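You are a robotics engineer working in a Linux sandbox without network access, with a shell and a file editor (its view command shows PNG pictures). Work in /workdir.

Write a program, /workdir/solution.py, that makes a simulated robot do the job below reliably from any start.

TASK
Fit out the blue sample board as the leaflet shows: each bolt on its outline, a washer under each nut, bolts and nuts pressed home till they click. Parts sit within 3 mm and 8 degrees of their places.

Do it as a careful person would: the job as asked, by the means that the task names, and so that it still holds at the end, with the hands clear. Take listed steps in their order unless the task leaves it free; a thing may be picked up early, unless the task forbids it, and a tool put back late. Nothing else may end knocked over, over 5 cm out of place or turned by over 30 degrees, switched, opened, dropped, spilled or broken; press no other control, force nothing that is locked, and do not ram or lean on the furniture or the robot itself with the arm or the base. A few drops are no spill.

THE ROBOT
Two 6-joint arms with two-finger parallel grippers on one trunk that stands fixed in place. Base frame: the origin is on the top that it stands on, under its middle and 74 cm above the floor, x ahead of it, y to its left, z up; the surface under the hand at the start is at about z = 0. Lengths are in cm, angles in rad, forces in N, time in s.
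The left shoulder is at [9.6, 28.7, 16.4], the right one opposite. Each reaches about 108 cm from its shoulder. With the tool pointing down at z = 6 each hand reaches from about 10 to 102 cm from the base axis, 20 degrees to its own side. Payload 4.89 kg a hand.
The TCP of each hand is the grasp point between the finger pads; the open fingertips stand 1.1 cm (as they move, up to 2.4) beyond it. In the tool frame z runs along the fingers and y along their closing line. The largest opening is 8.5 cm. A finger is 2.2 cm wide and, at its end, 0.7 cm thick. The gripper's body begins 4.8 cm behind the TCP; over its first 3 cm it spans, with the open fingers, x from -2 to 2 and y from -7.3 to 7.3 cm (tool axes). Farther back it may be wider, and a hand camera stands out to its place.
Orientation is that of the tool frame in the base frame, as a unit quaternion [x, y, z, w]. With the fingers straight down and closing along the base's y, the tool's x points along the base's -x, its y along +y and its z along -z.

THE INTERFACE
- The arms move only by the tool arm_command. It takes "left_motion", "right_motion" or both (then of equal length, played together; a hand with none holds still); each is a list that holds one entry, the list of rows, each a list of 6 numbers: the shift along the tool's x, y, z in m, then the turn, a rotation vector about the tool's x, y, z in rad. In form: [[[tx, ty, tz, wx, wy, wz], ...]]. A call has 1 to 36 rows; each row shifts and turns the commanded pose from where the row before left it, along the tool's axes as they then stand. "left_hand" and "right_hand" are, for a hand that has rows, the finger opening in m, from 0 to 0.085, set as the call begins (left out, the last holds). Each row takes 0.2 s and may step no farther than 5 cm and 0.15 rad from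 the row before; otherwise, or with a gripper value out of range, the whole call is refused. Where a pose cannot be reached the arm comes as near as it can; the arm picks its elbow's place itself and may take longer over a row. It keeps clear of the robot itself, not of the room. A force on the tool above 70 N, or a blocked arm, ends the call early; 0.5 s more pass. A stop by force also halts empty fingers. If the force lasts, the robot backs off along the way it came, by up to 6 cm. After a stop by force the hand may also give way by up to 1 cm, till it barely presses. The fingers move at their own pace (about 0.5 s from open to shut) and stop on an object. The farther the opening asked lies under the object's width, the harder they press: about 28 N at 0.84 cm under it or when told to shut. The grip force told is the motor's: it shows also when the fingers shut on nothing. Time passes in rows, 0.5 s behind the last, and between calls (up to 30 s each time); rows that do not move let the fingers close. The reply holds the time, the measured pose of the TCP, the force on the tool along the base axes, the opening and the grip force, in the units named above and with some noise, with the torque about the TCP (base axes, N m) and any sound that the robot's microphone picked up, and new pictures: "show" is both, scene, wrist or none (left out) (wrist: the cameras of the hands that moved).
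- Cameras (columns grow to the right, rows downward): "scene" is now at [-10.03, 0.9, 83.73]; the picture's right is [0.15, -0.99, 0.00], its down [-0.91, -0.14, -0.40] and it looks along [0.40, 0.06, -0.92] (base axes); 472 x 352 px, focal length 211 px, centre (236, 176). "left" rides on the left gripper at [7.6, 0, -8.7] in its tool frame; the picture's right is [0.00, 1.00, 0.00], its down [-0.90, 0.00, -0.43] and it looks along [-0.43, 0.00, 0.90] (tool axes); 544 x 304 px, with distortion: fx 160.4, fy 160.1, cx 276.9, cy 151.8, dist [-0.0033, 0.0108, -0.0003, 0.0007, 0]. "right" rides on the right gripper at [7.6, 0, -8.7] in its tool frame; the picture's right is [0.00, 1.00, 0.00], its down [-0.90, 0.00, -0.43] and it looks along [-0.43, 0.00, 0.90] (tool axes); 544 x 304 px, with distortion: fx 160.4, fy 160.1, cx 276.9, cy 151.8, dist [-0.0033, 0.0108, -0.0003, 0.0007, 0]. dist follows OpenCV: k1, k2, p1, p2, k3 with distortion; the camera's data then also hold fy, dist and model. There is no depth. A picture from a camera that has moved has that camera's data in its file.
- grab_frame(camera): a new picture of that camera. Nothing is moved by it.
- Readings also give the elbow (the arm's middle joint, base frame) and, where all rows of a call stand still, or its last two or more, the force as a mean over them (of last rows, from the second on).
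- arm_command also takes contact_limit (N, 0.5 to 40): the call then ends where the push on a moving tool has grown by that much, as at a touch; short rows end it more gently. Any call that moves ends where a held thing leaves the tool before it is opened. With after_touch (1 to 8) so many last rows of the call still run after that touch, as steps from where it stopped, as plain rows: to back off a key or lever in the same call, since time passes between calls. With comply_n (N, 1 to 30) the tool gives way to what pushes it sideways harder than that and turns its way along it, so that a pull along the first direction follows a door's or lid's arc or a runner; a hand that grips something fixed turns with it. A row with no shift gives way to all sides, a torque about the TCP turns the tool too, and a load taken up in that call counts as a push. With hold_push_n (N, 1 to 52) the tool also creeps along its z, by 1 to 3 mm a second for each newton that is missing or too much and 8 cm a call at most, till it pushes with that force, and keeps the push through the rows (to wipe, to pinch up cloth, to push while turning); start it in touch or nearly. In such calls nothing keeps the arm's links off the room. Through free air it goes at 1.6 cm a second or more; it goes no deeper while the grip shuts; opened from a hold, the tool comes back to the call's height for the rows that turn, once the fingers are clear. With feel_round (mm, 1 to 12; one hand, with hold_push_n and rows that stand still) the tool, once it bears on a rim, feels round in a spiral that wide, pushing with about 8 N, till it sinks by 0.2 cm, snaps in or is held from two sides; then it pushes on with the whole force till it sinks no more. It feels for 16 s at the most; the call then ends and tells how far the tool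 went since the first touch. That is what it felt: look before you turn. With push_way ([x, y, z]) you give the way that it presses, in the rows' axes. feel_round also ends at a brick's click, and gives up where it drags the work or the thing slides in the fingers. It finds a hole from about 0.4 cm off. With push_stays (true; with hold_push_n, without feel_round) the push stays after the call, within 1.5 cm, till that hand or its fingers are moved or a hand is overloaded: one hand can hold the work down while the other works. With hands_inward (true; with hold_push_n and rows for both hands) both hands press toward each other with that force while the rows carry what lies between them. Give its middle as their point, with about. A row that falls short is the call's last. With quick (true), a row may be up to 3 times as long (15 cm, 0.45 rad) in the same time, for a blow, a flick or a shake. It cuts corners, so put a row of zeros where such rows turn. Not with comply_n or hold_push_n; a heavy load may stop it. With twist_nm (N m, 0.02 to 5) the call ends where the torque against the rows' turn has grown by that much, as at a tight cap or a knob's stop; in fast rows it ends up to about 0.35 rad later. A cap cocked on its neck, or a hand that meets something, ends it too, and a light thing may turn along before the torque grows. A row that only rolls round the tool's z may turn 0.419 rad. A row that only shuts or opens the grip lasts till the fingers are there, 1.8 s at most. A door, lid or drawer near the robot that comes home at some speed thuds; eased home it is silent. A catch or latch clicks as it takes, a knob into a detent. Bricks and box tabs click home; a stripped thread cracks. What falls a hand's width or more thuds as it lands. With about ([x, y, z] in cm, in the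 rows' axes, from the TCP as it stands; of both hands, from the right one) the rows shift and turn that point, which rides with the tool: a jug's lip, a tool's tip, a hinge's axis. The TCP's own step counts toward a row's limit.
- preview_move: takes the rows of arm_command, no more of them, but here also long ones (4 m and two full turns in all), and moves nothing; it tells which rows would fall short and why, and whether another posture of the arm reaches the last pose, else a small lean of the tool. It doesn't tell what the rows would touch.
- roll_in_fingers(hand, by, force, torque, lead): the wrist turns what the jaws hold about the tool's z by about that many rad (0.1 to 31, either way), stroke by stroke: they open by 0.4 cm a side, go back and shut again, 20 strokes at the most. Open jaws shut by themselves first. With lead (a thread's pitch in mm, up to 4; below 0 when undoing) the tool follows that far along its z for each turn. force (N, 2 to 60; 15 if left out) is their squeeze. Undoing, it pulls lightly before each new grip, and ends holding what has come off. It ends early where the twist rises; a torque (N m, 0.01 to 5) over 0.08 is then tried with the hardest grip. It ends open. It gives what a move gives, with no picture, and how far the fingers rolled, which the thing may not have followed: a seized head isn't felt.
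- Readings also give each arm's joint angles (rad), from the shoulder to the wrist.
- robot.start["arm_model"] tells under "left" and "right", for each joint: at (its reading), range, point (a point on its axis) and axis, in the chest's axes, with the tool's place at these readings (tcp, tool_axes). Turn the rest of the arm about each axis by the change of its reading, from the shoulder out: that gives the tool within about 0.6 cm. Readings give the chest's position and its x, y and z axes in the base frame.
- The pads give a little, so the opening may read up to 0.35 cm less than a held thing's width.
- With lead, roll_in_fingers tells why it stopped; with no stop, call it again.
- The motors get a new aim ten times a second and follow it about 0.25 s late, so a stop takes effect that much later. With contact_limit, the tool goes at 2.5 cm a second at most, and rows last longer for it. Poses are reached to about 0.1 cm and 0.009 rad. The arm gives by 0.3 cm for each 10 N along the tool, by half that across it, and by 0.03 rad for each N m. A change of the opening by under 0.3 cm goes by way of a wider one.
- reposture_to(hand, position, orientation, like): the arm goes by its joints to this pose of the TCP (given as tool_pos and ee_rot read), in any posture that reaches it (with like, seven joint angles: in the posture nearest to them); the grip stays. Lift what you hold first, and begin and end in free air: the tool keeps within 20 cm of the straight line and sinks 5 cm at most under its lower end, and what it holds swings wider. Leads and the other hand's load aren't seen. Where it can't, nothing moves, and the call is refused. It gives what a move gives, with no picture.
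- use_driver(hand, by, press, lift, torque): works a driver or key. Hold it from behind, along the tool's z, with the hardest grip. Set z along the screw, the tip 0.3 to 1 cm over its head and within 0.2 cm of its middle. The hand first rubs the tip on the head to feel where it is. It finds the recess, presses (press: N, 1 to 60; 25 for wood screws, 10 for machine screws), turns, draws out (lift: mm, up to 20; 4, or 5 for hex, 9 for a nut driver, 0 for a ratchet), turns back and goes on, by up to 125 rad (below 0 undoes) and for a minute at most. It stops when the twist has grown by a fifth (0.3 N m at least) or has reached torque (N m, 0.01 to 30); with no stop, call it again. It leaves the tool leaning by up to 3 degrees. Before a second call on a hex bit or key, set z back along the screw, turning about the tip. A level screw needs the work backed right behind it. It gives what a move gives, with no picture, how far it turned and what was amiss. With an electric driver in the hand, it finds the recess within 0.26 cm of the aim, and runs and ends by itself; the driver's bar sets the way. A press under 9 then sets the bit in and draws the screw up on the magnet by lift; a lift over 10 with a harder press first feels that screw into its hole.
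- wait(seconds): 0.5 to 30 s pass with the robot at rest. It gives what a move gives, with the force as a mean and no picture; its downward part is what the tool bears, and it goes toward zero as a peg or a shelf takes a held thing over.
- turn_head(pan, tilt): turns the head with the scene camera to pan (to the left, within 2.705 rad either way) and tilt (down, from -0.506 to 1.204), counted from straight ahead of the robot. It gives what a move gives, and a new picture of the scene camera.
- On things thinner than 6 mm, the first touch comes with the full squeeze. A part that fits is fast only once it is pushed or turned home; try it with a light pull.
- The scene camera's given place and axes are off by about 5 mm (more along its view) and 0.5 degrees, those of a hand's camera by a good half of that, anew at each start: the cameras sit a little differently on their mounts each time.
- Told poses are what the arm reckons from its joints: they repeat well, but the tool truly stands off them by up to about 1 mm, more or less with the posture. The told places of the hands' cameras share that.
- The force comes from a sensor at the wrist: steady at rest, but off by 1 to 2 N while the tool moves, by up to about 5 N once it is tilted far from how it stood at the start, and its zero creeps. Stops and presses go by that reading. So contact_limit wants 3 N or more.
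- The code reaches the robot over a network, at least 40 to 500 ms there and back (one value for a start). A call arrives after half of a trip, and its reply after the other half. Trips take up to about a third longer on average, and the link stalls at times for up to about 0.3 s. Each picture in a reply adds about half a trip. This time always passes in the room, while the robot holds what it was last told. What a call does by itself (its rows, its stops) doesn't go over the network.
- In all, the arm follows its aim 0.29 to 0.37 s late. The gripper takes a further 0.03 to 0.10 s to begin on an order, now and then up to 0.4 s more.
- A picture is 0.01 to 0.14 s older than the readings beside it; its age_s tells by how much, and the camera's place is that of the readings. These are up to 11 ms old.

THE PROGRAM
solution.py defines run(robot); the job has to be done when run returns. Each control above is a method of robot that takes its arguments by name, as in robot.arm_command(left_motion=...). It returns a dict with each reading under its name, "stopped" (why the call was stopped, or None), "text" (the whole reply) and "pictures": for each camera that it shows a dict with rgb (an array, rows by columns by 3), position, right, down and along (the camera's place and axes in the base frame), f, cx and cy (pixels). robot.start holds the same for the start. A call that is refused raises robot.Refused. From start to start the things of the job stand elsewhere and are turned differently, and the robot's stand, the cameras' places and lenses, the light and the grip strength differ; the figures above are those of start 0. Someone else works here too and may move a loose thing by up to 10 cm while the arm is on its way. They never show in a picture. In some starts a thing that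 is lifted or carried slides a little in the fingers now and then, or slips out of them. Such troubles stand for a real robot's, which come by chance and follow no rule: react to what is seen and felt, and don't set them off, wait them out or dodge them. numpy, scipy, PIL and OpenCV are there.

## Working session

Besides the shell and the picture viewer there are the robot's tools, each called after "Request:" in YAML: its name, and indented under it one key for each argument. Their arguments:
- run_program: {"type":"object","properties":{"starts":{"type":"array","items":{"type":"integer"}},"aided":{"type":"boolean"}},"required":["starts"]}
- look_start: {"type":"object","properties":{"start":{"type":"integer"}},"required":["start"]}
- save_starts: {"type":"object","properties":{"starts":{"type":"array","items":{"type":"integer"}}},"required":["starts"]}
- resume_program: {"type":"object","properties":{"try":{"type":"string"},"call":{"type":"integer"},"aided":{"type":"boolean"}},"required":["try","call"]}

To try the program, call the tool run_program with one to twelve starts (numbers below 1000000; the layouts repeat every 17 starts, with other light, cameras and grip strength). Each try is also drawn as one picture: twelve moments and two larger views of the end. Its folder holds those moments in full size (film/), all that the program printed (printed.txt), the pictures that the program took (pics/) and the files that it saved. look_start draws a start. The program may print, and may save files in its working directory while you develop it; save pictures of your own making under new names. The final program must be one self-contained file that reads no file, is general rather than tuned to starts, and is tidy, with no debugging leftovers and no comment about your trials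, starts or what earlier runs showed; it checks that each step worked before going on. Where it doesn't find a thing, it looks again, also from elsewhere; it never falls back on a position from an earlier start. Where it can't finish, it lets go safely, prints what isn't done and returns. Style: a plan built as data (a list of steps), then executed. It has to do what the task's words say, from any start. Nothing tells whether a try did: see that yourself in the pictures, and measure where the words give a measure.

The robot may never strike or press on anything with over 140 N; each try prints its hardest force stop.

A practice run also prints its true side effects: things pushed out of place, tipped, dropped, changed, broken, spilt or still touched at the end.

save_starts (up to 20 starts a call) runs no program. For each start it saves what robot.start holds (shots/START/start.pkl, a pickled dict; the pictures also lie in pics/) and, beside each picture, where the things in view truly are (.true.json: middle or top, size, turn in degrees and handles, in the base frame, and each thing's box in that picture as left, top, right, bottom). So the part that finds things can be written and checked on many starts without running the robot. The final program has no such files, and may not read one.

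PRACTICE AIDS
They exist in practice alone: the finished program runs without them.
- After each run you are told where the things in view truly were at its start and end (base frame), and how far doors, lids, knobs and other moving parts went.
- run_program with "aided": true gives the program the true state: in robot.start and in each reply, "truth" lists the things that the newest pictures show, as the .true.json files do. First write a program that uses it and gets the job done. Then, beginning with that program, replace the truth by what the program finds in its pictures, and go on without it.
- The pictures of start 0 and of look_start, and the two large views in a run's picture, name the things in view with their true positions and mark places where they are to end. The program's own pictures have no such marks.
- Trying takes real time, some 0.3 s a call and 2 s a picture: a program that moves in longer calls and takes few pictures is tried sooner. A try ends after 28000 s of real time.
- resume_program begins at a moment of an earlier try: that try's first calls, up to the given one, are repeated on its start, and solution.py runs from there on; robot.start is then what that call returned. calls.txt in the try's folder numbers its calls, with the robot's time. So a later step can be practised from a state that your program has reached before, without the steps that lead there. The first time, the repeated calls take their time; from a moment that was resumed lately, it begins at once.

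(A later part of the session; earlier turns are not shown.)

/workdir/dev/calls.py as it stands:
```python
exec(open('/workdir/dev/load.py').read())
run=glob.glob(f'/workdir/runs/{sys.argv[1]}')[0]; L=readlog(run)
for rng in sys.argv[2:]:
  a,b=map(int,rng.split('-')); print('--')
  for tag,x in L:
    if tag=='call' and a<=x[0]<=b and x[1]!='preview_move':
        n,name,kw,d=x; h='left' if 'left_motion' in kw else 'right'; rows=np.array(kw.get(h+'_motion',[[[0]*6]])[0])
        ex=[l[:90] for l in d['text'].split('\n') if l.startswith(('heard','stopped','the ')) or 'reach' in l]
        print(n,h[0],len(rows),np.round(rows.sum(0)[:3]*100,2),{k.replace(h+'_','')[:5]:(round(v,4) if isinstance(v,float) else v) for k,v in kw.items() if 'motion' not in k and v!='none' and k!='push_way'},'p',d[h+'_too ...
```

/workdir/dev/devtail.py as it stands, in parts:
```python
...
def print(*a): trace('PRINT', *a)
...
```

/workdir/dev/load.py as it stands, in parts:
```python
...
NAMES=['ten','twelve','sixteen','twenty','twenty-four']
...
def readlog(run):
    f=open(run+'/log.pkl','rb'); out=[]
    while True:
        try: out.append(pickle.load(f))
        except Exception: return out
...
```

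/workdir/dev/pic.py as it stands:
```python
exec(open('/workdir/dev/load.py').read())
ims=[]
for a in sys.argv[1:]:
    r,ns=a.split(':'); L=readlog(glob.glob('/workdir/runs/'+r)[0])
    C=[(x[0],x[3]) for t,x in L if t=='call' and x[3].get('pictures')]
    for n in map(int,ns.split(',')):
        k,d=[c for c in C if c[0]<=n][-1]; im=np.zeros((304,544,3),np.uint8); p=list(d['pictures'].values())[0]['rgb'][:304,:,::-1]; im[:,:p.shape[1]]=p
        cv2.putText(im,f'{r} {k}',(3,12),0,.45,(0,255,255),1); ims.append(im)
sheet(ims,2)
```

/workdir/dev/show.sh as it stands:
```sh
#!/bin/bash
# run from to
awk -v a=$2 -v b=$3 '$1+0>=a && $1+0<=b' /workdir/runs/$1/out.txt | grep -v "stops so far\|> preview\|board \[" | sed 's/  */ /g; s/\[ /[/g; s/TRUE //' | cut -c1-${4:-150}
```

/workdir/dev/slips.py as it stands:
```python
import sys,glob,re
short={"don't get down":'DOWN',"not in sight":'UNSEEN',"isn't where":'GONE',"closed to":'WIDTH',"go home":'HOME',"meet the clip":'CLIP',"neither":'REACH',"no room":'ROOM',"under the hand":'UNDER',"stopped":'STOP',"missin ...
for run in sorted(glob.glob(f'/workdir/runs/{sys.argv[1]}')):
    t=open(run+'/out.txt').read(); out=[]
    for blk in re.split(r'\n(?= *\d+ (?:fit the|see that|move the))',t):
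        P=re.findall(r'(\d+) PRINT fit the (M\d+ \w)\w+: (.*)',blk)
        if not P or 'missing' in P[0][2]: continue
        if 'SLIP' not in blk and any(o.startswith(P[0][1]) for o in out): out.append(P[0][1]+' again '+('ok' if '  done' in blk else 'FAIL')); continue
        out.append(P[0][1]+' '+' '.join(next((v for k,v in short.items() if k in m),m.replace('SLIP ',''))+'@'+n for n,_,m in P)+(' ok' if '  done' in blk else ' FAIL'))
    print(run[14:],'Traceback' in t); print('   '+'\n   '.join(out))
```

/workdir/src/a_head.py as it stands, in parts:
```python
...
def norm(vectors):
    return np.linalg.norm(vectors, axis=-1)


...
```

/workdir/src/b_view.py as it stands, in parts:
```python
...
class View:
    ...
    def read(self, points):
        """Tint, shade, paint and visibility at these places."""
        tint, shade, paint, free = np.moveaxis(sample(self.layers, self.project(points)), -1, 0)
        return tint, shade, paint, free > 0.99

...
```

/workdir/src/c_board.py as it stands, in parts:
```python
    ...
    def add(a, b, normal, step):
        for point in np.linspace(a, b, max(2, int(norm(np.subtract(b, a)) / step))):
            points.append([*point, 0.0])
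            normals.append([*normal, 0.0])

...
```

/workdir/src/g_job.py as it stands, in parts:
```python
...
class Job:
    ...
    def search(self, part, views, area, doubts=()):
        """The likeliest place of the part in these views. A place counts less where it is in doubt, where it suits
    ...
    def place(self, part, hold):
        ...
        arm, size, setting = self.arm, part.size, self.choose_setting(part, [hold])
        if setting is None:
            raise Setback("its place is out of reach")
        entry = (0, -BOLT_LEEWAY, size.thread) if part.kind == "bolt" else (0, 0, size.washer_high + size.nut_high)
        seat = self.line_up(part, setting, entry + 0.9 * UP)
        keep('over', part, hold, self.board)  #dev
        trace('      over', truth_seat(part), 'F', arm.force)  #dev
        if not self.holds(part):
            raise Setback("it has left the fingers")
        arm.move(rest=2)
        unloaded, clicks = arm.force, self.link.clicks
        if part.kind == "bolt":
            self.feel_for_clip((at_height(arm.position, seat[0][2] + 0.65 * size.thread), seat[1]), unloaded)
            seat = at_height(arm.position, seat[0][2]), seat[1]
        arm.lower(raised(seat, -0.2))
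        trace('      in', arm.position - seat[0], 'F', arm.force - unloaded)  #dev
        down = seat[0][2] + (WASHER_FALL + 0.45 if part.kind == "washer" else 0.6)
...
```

Request:
run_program:
  starts: [121,130,131,132,134,135]
  aided: true

```text
start 121: the program ran to its end; ended at 864 s after 511 calls; force stops 0; side effects: none; picture: runs/028_start121/film.png
truly, at the start (base frame, cm): blue sample board middle [20.8, 3.8, 2.7], turned 94.0 degrees; size ten washer middle [35.8, -34.2, 2.7], turned -82.0 degrees; size twelve washer middle [34.6, -24.7, 2.7], turned -82.0 degrees; size sixteen washer middle [36.5, -39.0, 2.8], turned -82.0 degrees; size twenty washer middle [34.0, -19.9, 2.8], turned -82.0 degrees; size twenty-four washer middle [35.2, -29.5, 2.8], turned -82.0 degrees; size ten nut middle [42.9, -25.5, 0.4], turned 58.0 degrees; size ten bolt middle [30.8, 40.4, 2.3], turned -92.0 degrees; size twelve bolt middle [41.8, 36.2, 0.8], turned -63.0 degrees; size sixteen nut middle [2.2, -15.2, 0.7], turned 174.0 degrees; size sixteen bolt middle [28.8, 50.6, 1.0], turned 143.0 degrees; size twenty nut middle [0.8, -29.6, 0.8], turned 175.0 degrees; size twenty bolt middle [38.3, 7.2, 1.3], turned 48.0 degrees; size twenty-four nut middle [22.5, -24.6, 1.0], turned 42.0 degrees; size twenty-four bolt middle [21.1, 29.3, 1.7], turned 26.0 degrees; leaflet middle [56.4, 3.0, 13.3], turned -90.0 degrees
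truly, at the end (base frame, cm): blue sample board middle [20.7, 3.8, 2.7], turned 94.0 degrees; size ten washer middle [35.8, -34.2, 2.7], turned -82.0 degrees; size twelve washer middle [34.6, -24.7, 2.7], turned -82.0 degrees; size sixteen washer middle [36.5, -39.0, 2.8], turned -82.0 degrees; size twenty washer middle [34.0, -19.9, 2.8], turned -82.0 degrees; size twenty-four washer middle [35.2, -29.5, 2.8], turned -82.0 degrees; size ten nut middle [42.9, -25.5, 0.4], turned 58.0 degrees; size ten bolt middle [19.7, -9.0, 3.3], turned -86.0 degrees; size twelve bolt middle [19.0, -2.9, 3.4], turned 94.0 degrees; size sixteen nut middle [2.2, -15.2, 0.7], turned 174.0 degrees; size sixteen bolt middle [18.2, 3.3, 3.7], turned 93.0 degrees; size twenty nut middle [0.8, -29.6, 0.8], turned 175.0 degrees; size twenty bolt middle [17.1, 9.5, 4.1], turned 94.0 degrees; size twenty-four nut middle [22.5, -24.6, 1.0], turned 42.0 degrees; size twenty-four bolt middle [16.1, 15.6, 4.4], turned -86.0 degrees; leaflet middle [56.4, 3.0, 13.3], turned -90.0 degrees

start 130: the program ran to its end; ended at 1029 s after 601 calls; force stops 0; side effects: none; picture: runs/028_start130/film.png
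truly, at the start (base frame, cm): blue sample board middle [21.2, 2.7, 2.7], turned 81.0 degrees; size ten washer middle [39.3, -35.8, 2.7], turned -90.0 degrees; size twelve washer middle [39.3, -26.2, 2.7], turned -90.0 degrees; size sixteen washer middle [39.3, -40.6, 2.8], turned -90.0 degrees; size twenty washer middle [39.2, -21.4, 2.8], turned -90.0 degrees; size twenty-four washer middle [39.3, -31.0, 2.8], turned -90.0 degrees; size ten bolt middle [35.1, 40.3, 2.3], turned -94.0 degrees; size twelve nut middle [36.5, -3.0, 0.5], turned -66.0 degrees; size twelve bolt middle [39.5, 30.9, 0.9], turned -173.0 degrees; size sixteen bolt middle [42.1, 18.5, 1.0], turned 166.0 degrees; size twenty nut middle [49.2, -26.9, 0.8], turned 114.0 degrees; size twenty bolt middle [25.2, 32.5, 1.3], turned -174.0 degrees; size twenty-four nut middle [25.6, -39.3, 1.0], turned -85.0 degrees; size twenty-four bolt middle [46.7, 40.0, 1.7], turned -71.0 degrees; leaflet middle [61.4, 3.0, 13.3], turned -90.0 degrees; washer board middle [39.3, -31.0, 1.6], turned -90.0 degrees
truly, at the end (base frame, cm): blue sample board middle [21.1, 2.7, 2.7], turned 81.0 degrees; size twelve washer middle [39.3, -26.2, 2.7], turned -90.0 degrees; size sixteen washer middle [39.3, -40.6, 2.8], turned -90.0 degrees; size twenty washer middle [39.2, -21.4, 2.8], turned -90.0 degrees; size twenty-four washer middle [39.3, -31.0, 2.8], turned -90.0 degrees; size ten bolt middle [17.3, -9.6, 3.3], turned 81.0 degrees; size twelve nut middle [36.5, -3.0, 0.5], turned -66.0 degrees; size twelve bolt middle [18.0, -3.4, 3.4], turned -99.0 degrees; size sixteen nut middle [28.5, -25.5, 0.7], turned 22.0 degrees; size sixteen bolt middle [18.5, 2.8, 3.7], turned 81.0 degrees; size twenty nut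 middle [49.2, -26.9, 0.8], turned 114.0 degrees; size twenty bolt middle [18.8, 9.0, 4.0], turned 81.0 degrees; size twenty-four nut middle [25.6, -39.3, 1.0], turned -85.0 degrees; size twenty-four bolt middle [19.1, 15.2, 4.4], turned 81.0 degrees; bolt rest middle [34.5, 35.2, 2.2], turned -95.0 degrees; leaflet middle [61.4, 3.0, 13.3], turned -90.0 degrees

start 131: the program crashed; ended at 471 s after 302 calls; force stops 0; side effects: sb bolt16 is still touched; picture: runs/028_start131/film.png
truly, at the start (base frame, cm): blue sample board middle [20.1, 7.7, 2.7], turned -90.0 degrees; size ten washer middle [39.0, -23.3, 2.7], turned -89.0 degrees; size twelve washer middle [38.8, -13.7, 2.7], turned -89.0 degrees; size twenty washer middle [38.7, -8.9, 2.8], turned -89.0 degrees; size twenty-four washer middle [38.9, -18.5, 2.8], turned -89.0 degrees; size ten bolt middle [33.6, 48.6, 2.3], turned -81.0 degrees; size twelve bolt middle [42.1, 44.6, 0.8], turned -73.0 degrees; size sixteen nut middle [55.1, -29.0, 0.7], turned 26.0 degrees; size twenty nut middle [42.6, -43.4, 0.8], turned -146.0 degrees; size twenty bolt middle [35.9, 33.8, 3.1], turned -81.0 degrees; size twenty-four nut middle [22.6, -18.4, 1.0], turned -142.0 degrees; size twenty-four bolt middle [21.9, 40.7, 1.7], turned -16.0 degrees; leaflet middle [54.7, -1.4, 13.3], turned -94.0 degrees; washer board middle [38.9, -18.5, 1.6], turned -89.0 degrees; bolt rest middle [34.4, 43.4, 2.2], turned -81.0 degrees
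truly, at the end (base frame, cm): blue sample board middle [20.1, 7.6, 2.7], turned -90.0 degrees; size ten washer middle [38.9, -23.3, 2.7], turned -89.0 degrees; size sixteen washer middle [38.9, -28.1, 2.8], turned -89.0 degrees; size twenty-four washer middle [38.8, -18.5, 2.8], turned -89.0 degrees; size ten nut middle [14.3, -19.5, 0.4], turned -64.0 degrees; size ten bolt middle [33.6, 48.7, 2.3], turned -81.0 degrees; size twelve bolt middle [42.1, 44.6, 0.8], turned -73.0 degrees; size sixteen bolt middle [20.2, 51.3, 1.0], turned 83.0 degrees; size twenty nut middle [42.6, -43.4, 0.8], turned -146.0 degrees; size twenty bolt middle [23.3, 1.7, 4.0], turned -90.0 degrees; size twenty-four nut middle [22.6, -18.4, 1.0], turned -142.0 degrees; size twenty-four bolt middle [23.9, -4.5, 4.4], turned -91.0 degrees; pivot nut middle [30.0, 61.8, 0.7], turned -51.0 degrees; bolt rest middle [34.4, 43.5, 2.2], turned -81.0 degrees; pivot nut middle [30.5, 67.8, 0.7], turned -64.0 degrees; white sleeve middle [22.0, 71.5, 1.9], turned -90.0 degrees
Traceback (most recent call last):
  File "solution.py", line 1741, in run
    try: _run(_Proxy(robot))
         ~~~~^^^^^^^^^^^^^^^
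  File "solution.py", line 1678, in run
    pending = [step for step in pending if not attempt(job, step)]
                                               ~~~~~~~^^^^^^^^^^^
  File "solution.py", line 1662, in attempt
    step.action(job, *step.arguments)
    ~~~~~~~~~~~^^^^^^^^^^^^^^^^^^^^^^
  File "solution.py", line 1587, in fit
    self.place(part, self.pick(part))
    ~~~~~~~~~~^^^^^^^^^^^^^^^^^^^^^^^
  File "solution.py", line 1695, in _slip
    _slipped.add(part); u = r.random(); setting = self.choose_setting(part, [hold]); seat = seat_frame(part, self.board, *setting)
                                                                                            ~~~~~~~~~~^^^^^^^^^^^^^^^^^^^^^^^^^^^^
TypeError: Value after * must be an iterable, not NoneType

start 132: the program ran to its end; ended at 1131 s after 654 calls; force stops 0; side effects: none; picture: runs/028_start132/film.png
truly, at the start (base frame, cm): blue sample board middle [32.4, 3.2, 2.7], turned -89.0 degrees; size ten washer middle [38.8, -34.0, 2.7], turned -87.0 degrees; size twelve washer middle [38.3, -24.4, 2.7], turned -87.0 degrees; size sixteen washer middle [39.0, -38.8, 2.8], turned -87.0 degrees; size twenty washer middle [38.1, -19.6, 2.8], turned -87.0 degrees; size twenty-four washer middle [38.6, -29.2, 2.8], turned -87.0 degrees; size ten nut middle [49.5, -47.9, 0.4], turned -173.0 degrees; size ten bolt middle [35.7, 40.0, 2.3], turned -91.0 degrees; size twelve nut middle [45.6, -3.9, 0.5], turned 28.0 degrees; size twelve bolt middle [43.4, 44.4, 0.8], turned -168.0 degrees; size sixteen bolt middle [26.1, 47.3, 1.0], turned 138.0 degrees; size twenty nut middle [11.5, -21.1, 0.8], turned -138.0 degrees; size twenty bolt middle [25.3, 25.7, 1.3], turned -152.0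 degrees; size twenty-four nut middle [28.8, -26.9, 1.0], turned -41.0 degrees; size twenty-four bolt middle [23.6, 37.2, 1.7], turned 80.0 degrees; leaflet middle [61.4, 3.0, 13.3], turned -90.0 degrees
truly, at the end (base frame, cm): blue sample board middle [32.4, 2.9, 2.7], turned -89.0 degrees; size twenty washer middle [38.1, -19.6, 2.8], turned -87.0 degrees; size twenty-four washer middle [38.6, -29.2, 2.8], turned -87.0 degrees; size ten nut middle [49.5, -47.9, 0.4], turned -173.0 degrees; size ten bolt middle [34.2, 15.7, 3.3], turned -89.0 degrees; size twelve nut middle [45.6, -3.9, 0.5], turned 28.0 degrees; size twelve bolt middle [34.5, 9.5, 3.4], turned -89.0 degrees; size sixteen nut middle [11.9, -29.1, 0.7], turned -104.0 degrees; size sixteen bolt middle [35.0, 3.3, 3.7], turned -89.0 degrees; size twenty nut middle [11.5, -21.1, 0.8], turned -138.0 degrees; size twenty bolt middle [35.6, -2.9, 4.0], turned -90.0 degrees; size twenty-four nut middle [28.8, -26.9, 1.0], turned -41.0 degrees; size twenty-four bolt middle [36.3, -9.1, 4.5], turned -89.0 degrees; leaflet middle [61.4, 3.0, 13.3], turned -90.0 degrees; washer board middle [38.6, -29.2, 1.6], turned -87.0 degrees; bolt rest middle [36.0, 35.5, 2.2], turned -91.0 degrees

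start 134: the program ran to its end; ended at 1469 s after 848 calls; force stops 0; side effects: none; picture: runs/028_start134/film.png
truly, at the start (base frame, cm): blue sample board middle [33.5, 13.0, 2.7], turned -90.0 degrees; size ten washer middle [39.7, -23.0, 2.7], turned -75.0 degrees; size twelve washer middle [37.2, -13.7, 2.7], turned -75.0 degrees; size sixteen washer middle [40.9, -27.6, 2.8], turned -75.0 degrees; size twenty washer middle [35.9, -9.1, 2.8], turned -75.0 degrees; size twenty-four washer middle [38.4, -18.4, 2.8], turned -75.0 degrees; size ten bolt middle [35.5, 50.0, 2.3], turned -90.0 degrees; size sixteen nut middle [39.1, -39.8, 0.7], turned 173.0 degrees; size sixteen bolt middle [34.3, 62.8, 1.0], turned 108.0 degrees; size twenty nut middle [27.6, -16.3, 0.8], turned 178.0 degrees; size twenty-four nut middle [12.9, 4.9, 1.0], turned -87.0 degrees; size twenty-four bolt middle [47.6, 47.2, 1.7], turned -51.0 degrees; leaflet middle [57.2, 17.5, 13.3], turned -89.0 degrees; bolt rest middle [35.5, 44.8, 2.2], turned -90.0 degrees; washer board middle [38.4, -18.4, 1.6], turned -75.0 degrees; pivot washer middle [43.5, 67.4, 2.8], turned -90.0 degrees
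truly, at the end (base frame, cm): blue sample board middle [33.5, 13.0, 2.7], turned -90.0 degrees; size ten washer middle [39.7, -23.0, 2.7], turned -75.0 degrees; size twelve washer middle [37.2, -13.7, 2.7], turned -75.0 degrees; size sixteen washer middle [40.9, -27.6, 2.8], turned -75.0 degrees; size twenty washer middle [35.9, -9.1, 2.8], turned -75.0 degrees; size twenty-four washer middle [38.4, -18.4, 2.8], turned -75.0 degrees; size ten nut middle [13.8, -18.6, 0.4], turned 69.0 degrees; size ten bolt middle [35.4, 25.7, 3.3], turned 90.0 degrees; size twelve nut middle [19.3, -0.6, 0.5], turned -151.0 degrees; size twelve bolt middle [35.7, 19.5, 3.4], turned -90.0 degrees; size sixteen nut middle [39.1, -39.8, 0.7], turned 173.0 degrees; size sixteen bolt middle [36.2, 13.3, 3.7], turned 91.0 degrees; size twenty nut middle [27.5, -16.5, 0.8], turned -179.0 degrees; size twenty bolt middle [36.8, 7.1, 4.0], turned -90.0 degrees; size twenty-four nut middle [12.9, 4.9, 1.0], turned -87.0 degrees; size twenty-four bolt middle [37.4, 0.9, 4.4], turned -90.0 degrees

start 135: the program ran to its end; ended at 2061 s after 1101 calls; force stops 0; side effects: none; picture: runs/028_start135/film.png
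truly, at the start (base frame, cm): blue sample board middle [30.1, 2.1, 2.7], turned -89.0 degrees; size ten washer middle [33.1, -38.0, 2.7], turned -95.0 degrees; size twelve washer middle [34.0, -28.4, 2.7], turned -95.0 degrees; size sixteen washer middle [32.6, -42.7, 2.8], turned -95.0 degrees; size twenty washer middle [34.5, -23.6, 2.8], turned -95.0 degrees; size twenty-four washer middle [33.6, -33.2, 2.8], turned -95.0 degrees; size ten bolt middle [30.5, 40.1, 2.3], turned -90.0 degrees; size twelve nut middle [45.7, -26.2, 0.5], turned 59.0 degrees; size twenty nut middle [47.9, -33.0, 0.8], turned -175.0 degrees; size twenty bolt middle [40.2, 27.3, 1.3], turned -76.0 degrees; size twenty-four nut middle [9.6, -8.0, 1.0], turned 52.0 degrees; size twenty-four bolt middle [19.8, 30.1, 1.7], turned -85.0 degrees; leaflet middle [53.6, -0.5, 13.3], turned -86.0 degrees; washer board middle [33.6, -33.2, 1.6], turned -95.0 degrees
truly, at the end (base frame, cm): blue sample board middle [30.2, 2.0, 2.7], turned -89.0 degrees; size twenty washer middle [34.5, -23.6, 2.8], turned -95.0 degrees; size twenty-four washer middle [33.6, -33.2, 2.8], turned -95.0 degrees; size ten bolt middle [31.9, 14.7, 3.3], turned -89.0 degrees; size twelve bolt middle [32.3, 8.5, 3.4], turned -89.0 degrees; size sixteen bolt middle [34.5, 1.2, 3.2], turned -142.0 degrees; size twenty nut middle [47.9, -33.0, 0.8], turned -175.0 degrees; size twenty bolt middle [33.5, -3.9, 4.0], turned 92.0 degrees; size twenty-four nut middle [9.6, -8.0, 1.0], turned 52.0 degrees; size twenty-four bolt middle [29.1, 20.8, 1.5], turned 85.0 degrees; bolt rest middle [30.3, 34.1, 2.2], turned -91.0 degrees; leaflet middle [53.6, -0.5, 13.3], turned -86.0 degrees; pivot washer middle [38.5, 57.4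, 2.8], turned -90.0 degrees; pivot nut middle [30.0, 56.8, 0.7], turned -51.0 degrees; pivot nut middle [30.5, 62.8, 0.7], turned -64.0 degrees; washer board middle [38.5, 65.5, 1.6], turned -90.0 degrees
```

```bash
cd /workdir; python3 dev/slips.py '028*'; grep -h -E "clutch" runs/028*/out.txt | sed 's/  */ /g' | cut -c1-130; awk '$1+0>=280' runs/028_start131/out.txt | cut -c1-330 | head -20
```

```text
028_start121 False
   M24 b way@89 ok
   M12 b way@286 ok
   M10 b way@418 ok
028_start130 False
   M24 b STOP@82 ok
   M20 b over@186 ok
   M16 b way@286 ok
   M12 b DOWN@412 way@444 ok
   M10 b over@542 ok
028_start131 True
   M24 b way@94 ok
   M20 b way@178 ok
028_start132 False
   M24 b way@91 ok
   M20 b way@178 ok
   M16 b over@279 ok
   M12 b way@377 ok
   M10 b way@480 DOWN@516 DOWN@554 ok
028_start134 False
   M24 b way@85 it may sit askew in the fingers@120 ok
   M20 b way@222 ok
   M16 b over@312 ok
   M12 b way@399 ok
   M10 b way@495 STOP@525 STOP@554 DOWN@622 FAIL
028_start135 False
   M24 b STOP@86 DOWN@151 DOWN@188 DOWN@260 FAIL
   M20 b way@290 ok
   M16 b way@390 REACH@554 GONE@659 GONE@722 FAIL
   M12 b way@758 ok
   M10 b over@841 ok
 313 clutch M12 bolt 2.8 1.15 [-0. 0.05 0.05]
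 445 clutch M10 bolt 1.9 1.96 [0.03 0.04 0.05]
 313 clutch M16 bolt 3.2 1.56 [ 0. -0.02 0.04]
 417 clutch M16 bolt 1.9 1.43 [-0. -0.06 0.73]
 450 clutch M16 bolt 4.4 0.0 [-0.05 0. -0.04]
 505 clutch M16 bolt 3.2 0.0 [ 0.07 -0.06 0. ]
 580 clutch M16 bolt 3.2 0.0 [0.06 0.05 0.26]
 606 clutch M16 bolt 2.5 0.0 [-0.01 -0.03 0.51]
 280          > preview ['right hand would fall short: row 2, 3, 4 (row 2: the arm would meet the other arm; short by 2.4 cm and 0.0 rad; no clear posture reaches the last pose']
 281          > preview ['right hand would fall short: row 2, 3, 6, 7, 10, 11 (row 2: joint 3 at its end (1 is at the shoulder); short by 0.8 cm and 0.0 rad; another posture of']
 281       candidate 0.81 0.81 rival 0.73 [20.37 51.37  1.19  3.05  0.06] TRUE err [-0.17  0.02  0.19] yaw 3 tilt 30
 283          > preview ['right hand would fall short: row 2, 3, 4, 5, 6, 7, 8, 9, 10, 11, 12, 13 (row 2: the arm would meet the other arm; short by 0.5 cm and 0.209 rad; no cl']
 284          > preview ['right hand would fall short: row 2, 3, 4, 5, 6, 7, 8, 9, 10, 11, 12, 13, 14, 15, 16, 17 (row 2: the arm would meet the other arm; short by 0.0 cm and ']
 285          > preview ['right hand would fall short: row 2, 3, 4, 5, 6, 7, 8, 9, 10, 11, 12, 13, 14 (row 2: the arm would meet the other arm; short by 2.3 cm and 0.436 rad; n']
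 286          > preview ['right hand would fall short: row 3, 4, 7, 8, 9, 12 (row 3: the arm would meet the other arm; short by 1.1 cm and 0.0 rad; another posture of the arm r']
 287          > preview ['right hand would fall short: row 3, 4, 5, 6, 7, 8, 9, 10, 11, 12, 13 (row 3: the arm would meet the other arm; short by 1.4 cm and 0.017 rad; no clear']
 288          > preview ['right hand would fall short: row 3, 4, 5, 6, 7, 8, 9, 10, 11, 12, 13, 14, 15, 16, 17, 18 (row 3: the arm would meet the other arm; short by 0.4 cm and']
 289          > preview ['right hand would fall short: row 2, 3, 4, 5, 6, 7, 8, 9, 10, 11, 12, 13, 14, 15, 16, 17 (row 2: the arm would meet the other arm; short by 0.0 cm and ']
 290          > preview ['right hand would fall short: row 3, 4, 5, 6, 7, 8, 9, 10, 11, 12, 13, 14, 15, 16, 17 (row 3: the arm would meet the other arm; short by 0.5 cm and 0.7']
 292       grasp right 3.84 [ 1.27 92.69  3.22  1.84 -0.13  0.4 ] 2.7 [0.   0.   2.21] 8 -21.15
 295       exact 0.76 [20.21 51.37  1.06  3.06  0.05] TRUE err [-0.01  0.03  0.06] yaw 3 tilt 30
 301       grip 1.56 miss [-0.04 -0.08 -0.01] F [0.6 0.2 2.6] False
 302          > preview ['right hand would fall short: row 1, 2 (row 1: the arm would meet the other arm; short by 3.6 cm and 0.0 rad; another posture of the arm reaches the la']
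 302 Traceback (most recent call last):
```

```bash
cd /workdir && bash dev/show.sh 028_start135 80 420 130 | grep -v "press \|slide\|eased" | head -48
```

```text
 83 grip 2.36 miss [0.02 -0.01 0.03] F [-0.6 0.9 0.5] False
 86 > arm_com ['stopped in row 11 (right hand): the held thing left the tool; the commanded pose is now the measured one']
 86 PRINT fit the M24 bolt: the right arm was stopped
 87 LOST M24 bolt [33.68 4.09 11.57] 1.43
 102 candidate 0.52 0.52 rival 0.53 [30.67 18.68 3.91 3.27 -0.33] err [-0.04 2.55 2.41] yaw 10 tilt 150
 135 grasp left 3.63 [-0.35 31.5 5.11 0.48 0.33 0. ] 2.9 [0. 0. 1.26] 0 -0.34
 141 candidate 0.80 0.80 rival 0.49 [30.3 21.01 1.56 -0. 0.06] err [-0. -0.19 0.06] yaw -177 tilt 150
 144 grasp left 5.59 [-0.26 28.81 3.17 0.27 0.06 0.4 ] 2.9 [0. 0. 1.76] 0 -0.16
 147 exact 0.64 [30.26 21.03 1.55 -0.02 0.06] err [-0.04 -0.17 0.05] yaw -178 tilt 150
 151 PRINT fit the M24 bolt: the fingers don't get down beside it
 166 candidate 0.80 0.80 rival 0.59 [30.31 20.93 1.55 -0.03 0.06] err [0.01 -0.17 0.05] yaw -178 tilt 150
 171 grasp left 9.3 [-0.27 27.79 3.37 0.26 0.07 0.4 ] 3.5 [-1.25 0. 1.9 ] 2 -0.1
 177 candidate 0.70 0.70 rival 0.47 [30.26 20.9 1.66 -0.02 0.09] err [-0.03 -0.21 0.16] yaw -177 tilt 150
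 180 grasp left 9.45 [-0.27 27.84 3.42 0.27 0.09 0.4 ] 3.5 [-1.25 0. 1.8 ] 0 -0.12
 183 exact 0.62 [30.28 20.9 1.54 -0.03 0.07] err [-0.02 -0.21 0.04] yaw -178 tilt 150
 188 PRINT fit the M24 bolt: the fingers don't get down beside it
 203 candidate 0.78 0.78 rival 0.50 [30.3 20.78 1.55 -0.03 0.06] err [0.01 -0.22 0.05] yaw -177 tilt 150
 209 grasp left 13.13 [-0.25 30.35 3.19 0.24 0.07 0.4 ] 3.5 [1.6 0. 1.9] 3 0.09
 215 candidate 0.69 0.69 rival 0.46 [30.33 20.8 1.54 -0.03 0.07] err [0.03 -0.2 0.04] yaw -178 tilt 150
 221 grasp left 12.93 [-0.25 30.7 3.31 0.19 0.26 0.4 ] 3.5 [1.57 0. 2.43] 3 0.09
 227 drag M24 bolt [-0.28 28.82 4.91 0.28 0. 0. ] [1. 0. -0.] [-0.03 -0. 0.28] [-0.6 0.4 2.8]
 228 dragged [3.5 0.02 0.13] [-0.8 0.1 -0.2]
 242 candidate 0.82 0.82 rival 0.54 [30.47 20.75 1.56 6.25 0.07] err [0.07 -0.14 0.06] yaw -178 tilt 150
 245 grasp left 6.29 [-0.28 28.06 3.39 0.26 0.07 0.4 ] 3.5 [-1.25 0. 1.89] 0 -0.1
 251 candidate 0.72 0.72 rival 0.48 [30.42 20.76 1.6 -0.02 0.07] err [0.02 -0.14 0.1 ] yaw -177 tilt 150
 254 grasp left 6.73 [-0.28 28.04 3.39 0.28 0.08 0.4 ] 3.5 [-1.25 0. 1.86] 0 -0.11
 257 exact 0.61 [30.41 20.73 1.55 -0.02 0.07] err [0.01 -0.17 0.05] yaw -177 tilt 150
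 260 PRINT fit the M24 bolt: the fingers don't get down beside it
 265 fit the M20 bolt
 265 candidate 0.83 0.83 rival 0.50 [40.19 27.31 1.29 0.2 0.07] err [-0. 0.01 -0.01] yaw -3 tilt 30
 268 grasp left -0.57 [-0.04 34.82 2.57 0.24 0.07 -0. ] 3.1 [0. 0. 1.28] 0 -3.62
 274 candidate 0.83 0.83 rival 0.51 [40.25 27.34 1.28 0.19 0.06] err [0.06 0.03 -0.02] yaw -3 tilt 30
 277 grasp left -0.66 [-0.04 34.86 2.55 0.23 0.06 -0. ] 3.1 [0. 0. 1.28] 0 -3.65
 280 exact 0.74 [40.24 27.31 1.28 0.19 0.06] err [0.05 0. -0.02] yaw -3 tilt 30
 284 grip 1.92 miss [0.03 -0.01 -0.11] F [0.3 -0.5 1.2] False
 290 PRINT fit the M20 bolt: SLIP way
 291 LOST M20 bolt [33.47 -3.6 11.6 ] 0.0
 306 candidate 0.80 0.80 rival 0.59 [37.93 0.22 3.31 0.15 0.03] err [0.04 0.01 0.01] yaw -90 tilt 90
 309 grasp left 2.56 [-0.65 50.19 5.15 0.81 0.03 0.4 ] 2.5 [0. 0. 2.] 0 -0.32
 315 candidate 0.74 0.74 rival 0.58 [37.91 0.26 3.08 0.13 0.02] err [0.02 0.06 -0.22] yaw -92 tilt 90
 318 grasp left 3.42 [-0.64 51.49 4.55 0.77 0.02 0. ] 3.1 [1.22 0. 1.49] 0 -0.93
 321 exact 0.79 [37.92 0.23 3.17 0.15 0.04] err [0.02 0.03 -0.13] yaw -91 tilt 90
 326 grip 1.95 miss [0.08 -0.01 -0.06] F [0.7 -1.4 4.1] False
 334 over seat [-0.06 -0.33 2.88] yaw 98.0 tilt 90 F [0.4 -0.4 -2.3]
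 342 in [-0.04 0. 0.19] F [0. 0.3 0.3]
 345 > arm_com ['heard: snap']
 347 > arm_com ['heard: pop']
 350 done 0 seat [-0.05 -0.03 -0.02] yaw 181.0 tilt 90
```

```bash
cd /workdir && python3 dev/pic.py 028_start135:147,405,445,500 && python3 - <<'E'
exec(open('/workdir/dev/load.py').read())
seen=set()
for run in sorted(glob.glob('runs/*')):
    try: t=open(run+'/out.txt').read()
    except: continue
    L=t.split('\n'); ev=[]
    for i,l in enumerate(L):
        if 'LOST' in l:
            prev=' '.join(L[max(0,i-3):i])
            if 'SLIP' in prev or 'clutch' in prev: continue
            if 'held thing left' in prev or 'left the fingers' in prev:
                m=re.search(r'(\d+) +LOST M(\d+) (\w+) \[(.*?)\]',l); p=np.array(m.group(4).split(),float)
                key=(run.split('start')[1],m.group(2),m.group(3))
                if key not in seen and p[2]>10: seen.add(key); ev.append((int(m.group(1)),f"size {NAMES[[10,12,16,20,24].index(int(m.group(2)))]} {m.group(3)}",p))
    if not ev: continue
    try: log=readlog(run)
    except Exception: continue
    for n,name,p in ev:
        for tag,x in log:
            if tag=='call' and x[0]>n:
                tt=[t for t in x[3].get('truth') or [] if t['name']==name]
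                if tt: print(run[5:],name,'hand',p,'part',tt[0]['centre'],'dist',round(norm(p[:2]-tt[0]['centre'][:2]),1)); break
E
```

```text
015_start54 size twenty-four bolt hand [27.11 43.59 10.82] part [26.3, 43.9, 1.5] dist 0.9
015_start60 size twelve washer hand [28.35  9.54 10.79] part [28.2, 5.7, 2.4] dist 3.8
020_start72 size twenty-four nut hand [ 26.34 -20.63  11.41] part [39.3, -8.8, 1.7] dist 17.5
021_start97 size sixteen nut hand [ 55.01 -29.06  11.44] part [45.2, -26.8, 1.2] dist 10.1
023_start104 size twelve nut hand [ 22.1  -38.42  11.55] part [22.2, -38.6, 0.5] dist 0.2
023_start104 size ten nut hand [ 42.79 -25.46  11.5 ] part [42.8, -25.6, 0.4] dist 0.1
023_start96 size twenty bolt hand [23.61 22.96 11.5 ] part [24.2, 26.0, 1.3] dist 3.1
024_start10 size ten bolt hand [36.96 41.07 11.53] part [32.7, 41.0, 1.9] dist 4.3
024_start11 size sixteen nut hand [ 28.46 -25.55  10.05] part [27.4, -26.7, 0.7] dist 1.6
024_start5 size twenty washer hand [30.59 -3.04 11.42] part [29.9, -4.2, 3.5] dist 1.3
024_start6 size twenty-four nut hand [21.97 -2.4  11.57] part [16.7, -2.5, 1.0] dist 5.3
028_start130 size twenty-four bolt hand [47.25 40.11 10.61] part [46.5, 40.8, 1.5] dist 1.0
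028_start135 size twenty-four bolt hand [33.68  4.09 11.57] part [30.3, 21.2, 1.5] dist 17.4
```

View /workdir/v/a.png

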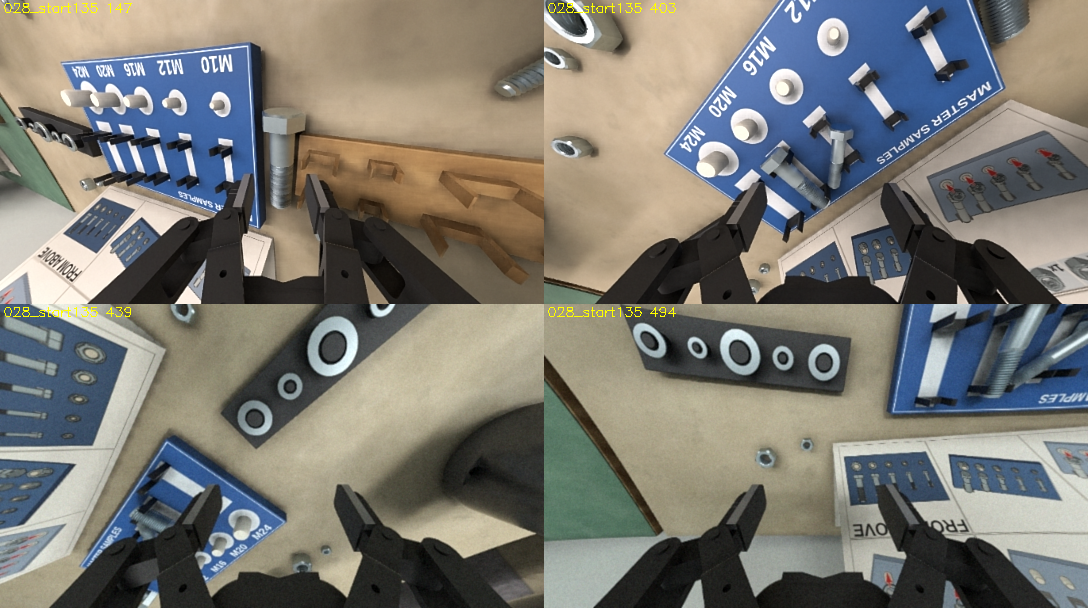

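```bash
cd /workdir && bash dev/show.sh 028_start135 391 610 150 | grep -v "press \|slide\|eased" | head -36; python3 dev/calls.py 028_start135 416-428 | cut -c1-170
```

```text
 391 LOST M16 bolt [32.66 0.67 11.37] 0.0
 406 candidate 0.91 0.91 rival 0.59 [34.55 1.13 3.22 5.5 0.07] err [0.01 0.05 0.02] yaw 5 tilt 52
 412 grasp right 4.82 [0.69 49.61 4.99 -1.47 -0.2 -0. ] 1.9 None 0 -0.02
 417 clutch M16 bolt 1.9 1.43 [-0. -0.06 0.73]
 419 > arm_com ['stopped in row 1 (right hand): the held thing left the tool; the commanded pose is now the measured one']
 424 LOST M16 bolt [23.98 -23.98 7.36] 0.0
 439 candidate 0.66 0.66 rival 0.65 [29.8 -4.89 4.3 4.47 -0.34] err [7.04 -3.1 1.1 ] yaw -52 tilt 56
 445 grasp left 3.25 [-0.77 47.59 4.92 -1.04 0. 0. ] 4.37 None 0 -0.19
 450 clutch M16 bolt 4.4 0.0 [-0.05 0. -0.04]
 465 candidate 0.48 0.48 rival 0.49 [12.77 -15.27 6.62 5.19 -0.51] err [4.71 -26.86 3.42] yaw -11 tilt 56
 465 candidate 0.54 0.54 rival 0.45 [29.3 -2.81 2.61 7.96 0.1 ] err [-3.41 5.61 -0.59] yaw 148 tilt 56
 465 candidate 0.55 0.55 rival 0.58 [47.21 26.8 1.99 1.44 0.28] err [27.02 -9.31 -1.21] yaw 135 tilt 56
 478 candidate 0.55 0.55 rival 0.52 [23.64 -8.32 2.53 7.01 0.1 ] err [-14.44 0.06 -0.67] yaw 93 tilt 56
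 494 candidate 0.62 0.62 rival 0.64 [29.6 -5.36 4.35 4.54 -0.24] err [7.29 -3.73 1.15] yaw -48 tilt 56
 494 candidate 0.62 0.62 rival 0.65 [29.45 -6.27 4.99 4.52 -0.26] err [8.29 -3.54 1.79] yaw -49 tilt 56
 500 grasp left 2.81 [-0.87 52.26 6.77 -0.87 0. 0. ] 3.2 None 0 -0.36
 505 clutch M16 bolt 3.2 0.0 [0.07 -0.06 0. ]
 520 candidate 0.52 0.52 rival 0.66 [24.37 -12.03 3.01 5.5 -0.35] err [2.12 -16.53 -0.19] yaw 7 tilt 56
 520 candidate 0.54 0.54 rival 0.67 [22.72 -4.07 3.73 7.81 -0.12] err [-5.81 11.52 0.53] yaw 139 tilt 56
 520 candidate 0.53 0.53 rival 0.46 [29.27 -2.63 2.5 7.96 0.1 ] err [-3.24 5.62 -0.7 ] yaw 148 tilt 56
 520 candidate 0.55 0.55 rival 0.51 [33.29 21.1 5.79 3.19 0.59] err [0.25 -19.94 2.59] yaw -125 tilt 56
 533 candidate 0.67 0.47 rival 0.93 [20.84 36.77 2.7 5.55 -0.53] err [-34. 17.2 -0.5] yaw 10 tilt 56
 533 candidate 0.55 0.55 rival 0.52 [23.76 -7.88 2.03 0.77 -0.12] err [-14.03 0.95 -1.17] yaw 96 tilt 56
 549 candidate 0.67 0.47 rival 0.93 [20.84 36.77 2.7 5.55 -0.53] err [-34. 17.2 -0.5] yaw 10 tilt 56
 549 candidate 0.58 0.58 rival 0.63 [29.72 -4.26 4. 4.53 -0.14] err [6.22 -3.73 0.8 ] yaw -48 tilt 56
 549 candidate 0.57 0.57 rival 0.63 [29.42 -5.61 4.97 4.53 -0.16] err [7.6 -3.79 1.77] yaw -48 tilt 56
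 554 PRINT fit the M16 bolt: neither hand has room to take it
 569 candidate 0.55 0.55 rival 0.66 [24.53 -12.51 3.64 5.53 -0.34] err [2.08 -16.82 0.44] yaw 9 tilt 56
 569 candidate 0.60 0.60 rival 0.54 [22.09 -7.28 2.17 7.83 -0.11] err [-8.81 12.18 -1.03] yaw 140 tilt 56
 575 grasp right 1.85 [0.79 36.26 4.21 0.76 0. 0. ] 3.2 None 0 -0.75
 580 clutch M16 bolt 3.2 0.0 [0.06 0.05 0.26]
 595 candidate 0.68 0.68 rival 0.61 [30.62 -2.55 2.5 4.5 -0.3 ] err [4.5 -2.98 -0.7 ] yaw -50 tilt 56
 601 grasp left 2.96 [-0.77 47.87 3.99 -1.01 0. 0. ] 2.5 None 0 -0.25
 606 clutch M16 bolt 2.5 0.0 [-0.01 -0.03 0.51]
--
416 r 13 [0.48 0.03 2.42] {'conta': 4} p [35.97, -0.35, 5.71] F [0.3, -0.3, -0.8] T [-0.12, -0.08, 0.0] o 1.89 0.0 ['stopped in row 11 (right hand): touch; the']
417 r 5 [0. 0. 0.] {'hand': 0.0} p [35.98, -0.35, 5.72] F [0.0, 0.3, -0.4] T [-0.01, -0.07, 0.01] o 1.43 24.7 
418 r 3 [0. 0. 0.] {} p [35.98, -0.35, 5.72] F [-0.4, 0.2, -0.6] T [-0.01, -0.1, 0.02] o 1.43 24.9 
419 r 1 [-0.45 -0.01 -2.23] {'conta': 15} p [35.92, -0.36, 6.67] F [-0.9, 0.1, -0.1] T [-0.01, -0.12, 0.01] o 0.0 20.0 ['stopped in row 1 (right hand): the held thing lef
420 r 2 [-0.26 -0.01 -4.87] {'conta': 15} p [35.47, 0.17, 11.59] F [-0.5, 0.2, -1.0] T [-0.07, -0.07, 0.01] o 0.0 20.5 
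421 r 1 [0. 0. 0.] {'conta': 15} p [35.48, 0.16, 11.57] F [-0.7, 0.0, -0.9] T [-0.05, -0.09, 0.0] o 0.0 19.9 
422 r 1 [0. 0. 0.] {'conta': 15} p [35.47, 0.16, 11.57] F [-0.9, 0.6, -1.3] T [-0.12, -0.14, 0.0] o 0.0 20.2 
423 r 10 [  3.66 -21.07   1.1 ] {} p [23.96, -23.98, 11.42] F [0.1, 0.7, -0.4] T [-0.09, 0.02, 0.02] o 0.0 20.4 
424 r 2 [-0.03 -0.03  4.2 ] {'conta': 8} p [23.98, -23.98, 7.36] F [-0.4, 0.4, 0.1] T [-0.05, -0.01, 0.0] o 0.0 20.2 
425 r 3 [0. 0. 0.] {'hand': 0.006} p [23.98, -23.98, 7.36] F [-0.6, 0.4, 0.3] T [-0.06, -0.05, 0.01] o 0.59 0.1 
426 r 1 [ 0.    0.   -0.64] {'conta': 15} p [23.95, -23.99, 7.96] F [-0.5, 0.3, -1.0] T [-0.06, -0.06, 0.01] o 0.59 0.1 
427 r 1 [ 0.    0.   -3.54] {'conta': 15} p [23.95, -23.99, 11.55] F [-1.2, 0.2, -1.1] T [-0.03, -0.17, -0.01] o 0.59 0.0 
428 r 2 [-6.35  0.   -0.01] {'conta': 15} p [30.18, -22.54, 11.47] F [-1.3, 0.4, -0.1] T [-0.1, -0.19, 0.01] o 0.59 0.1 
```

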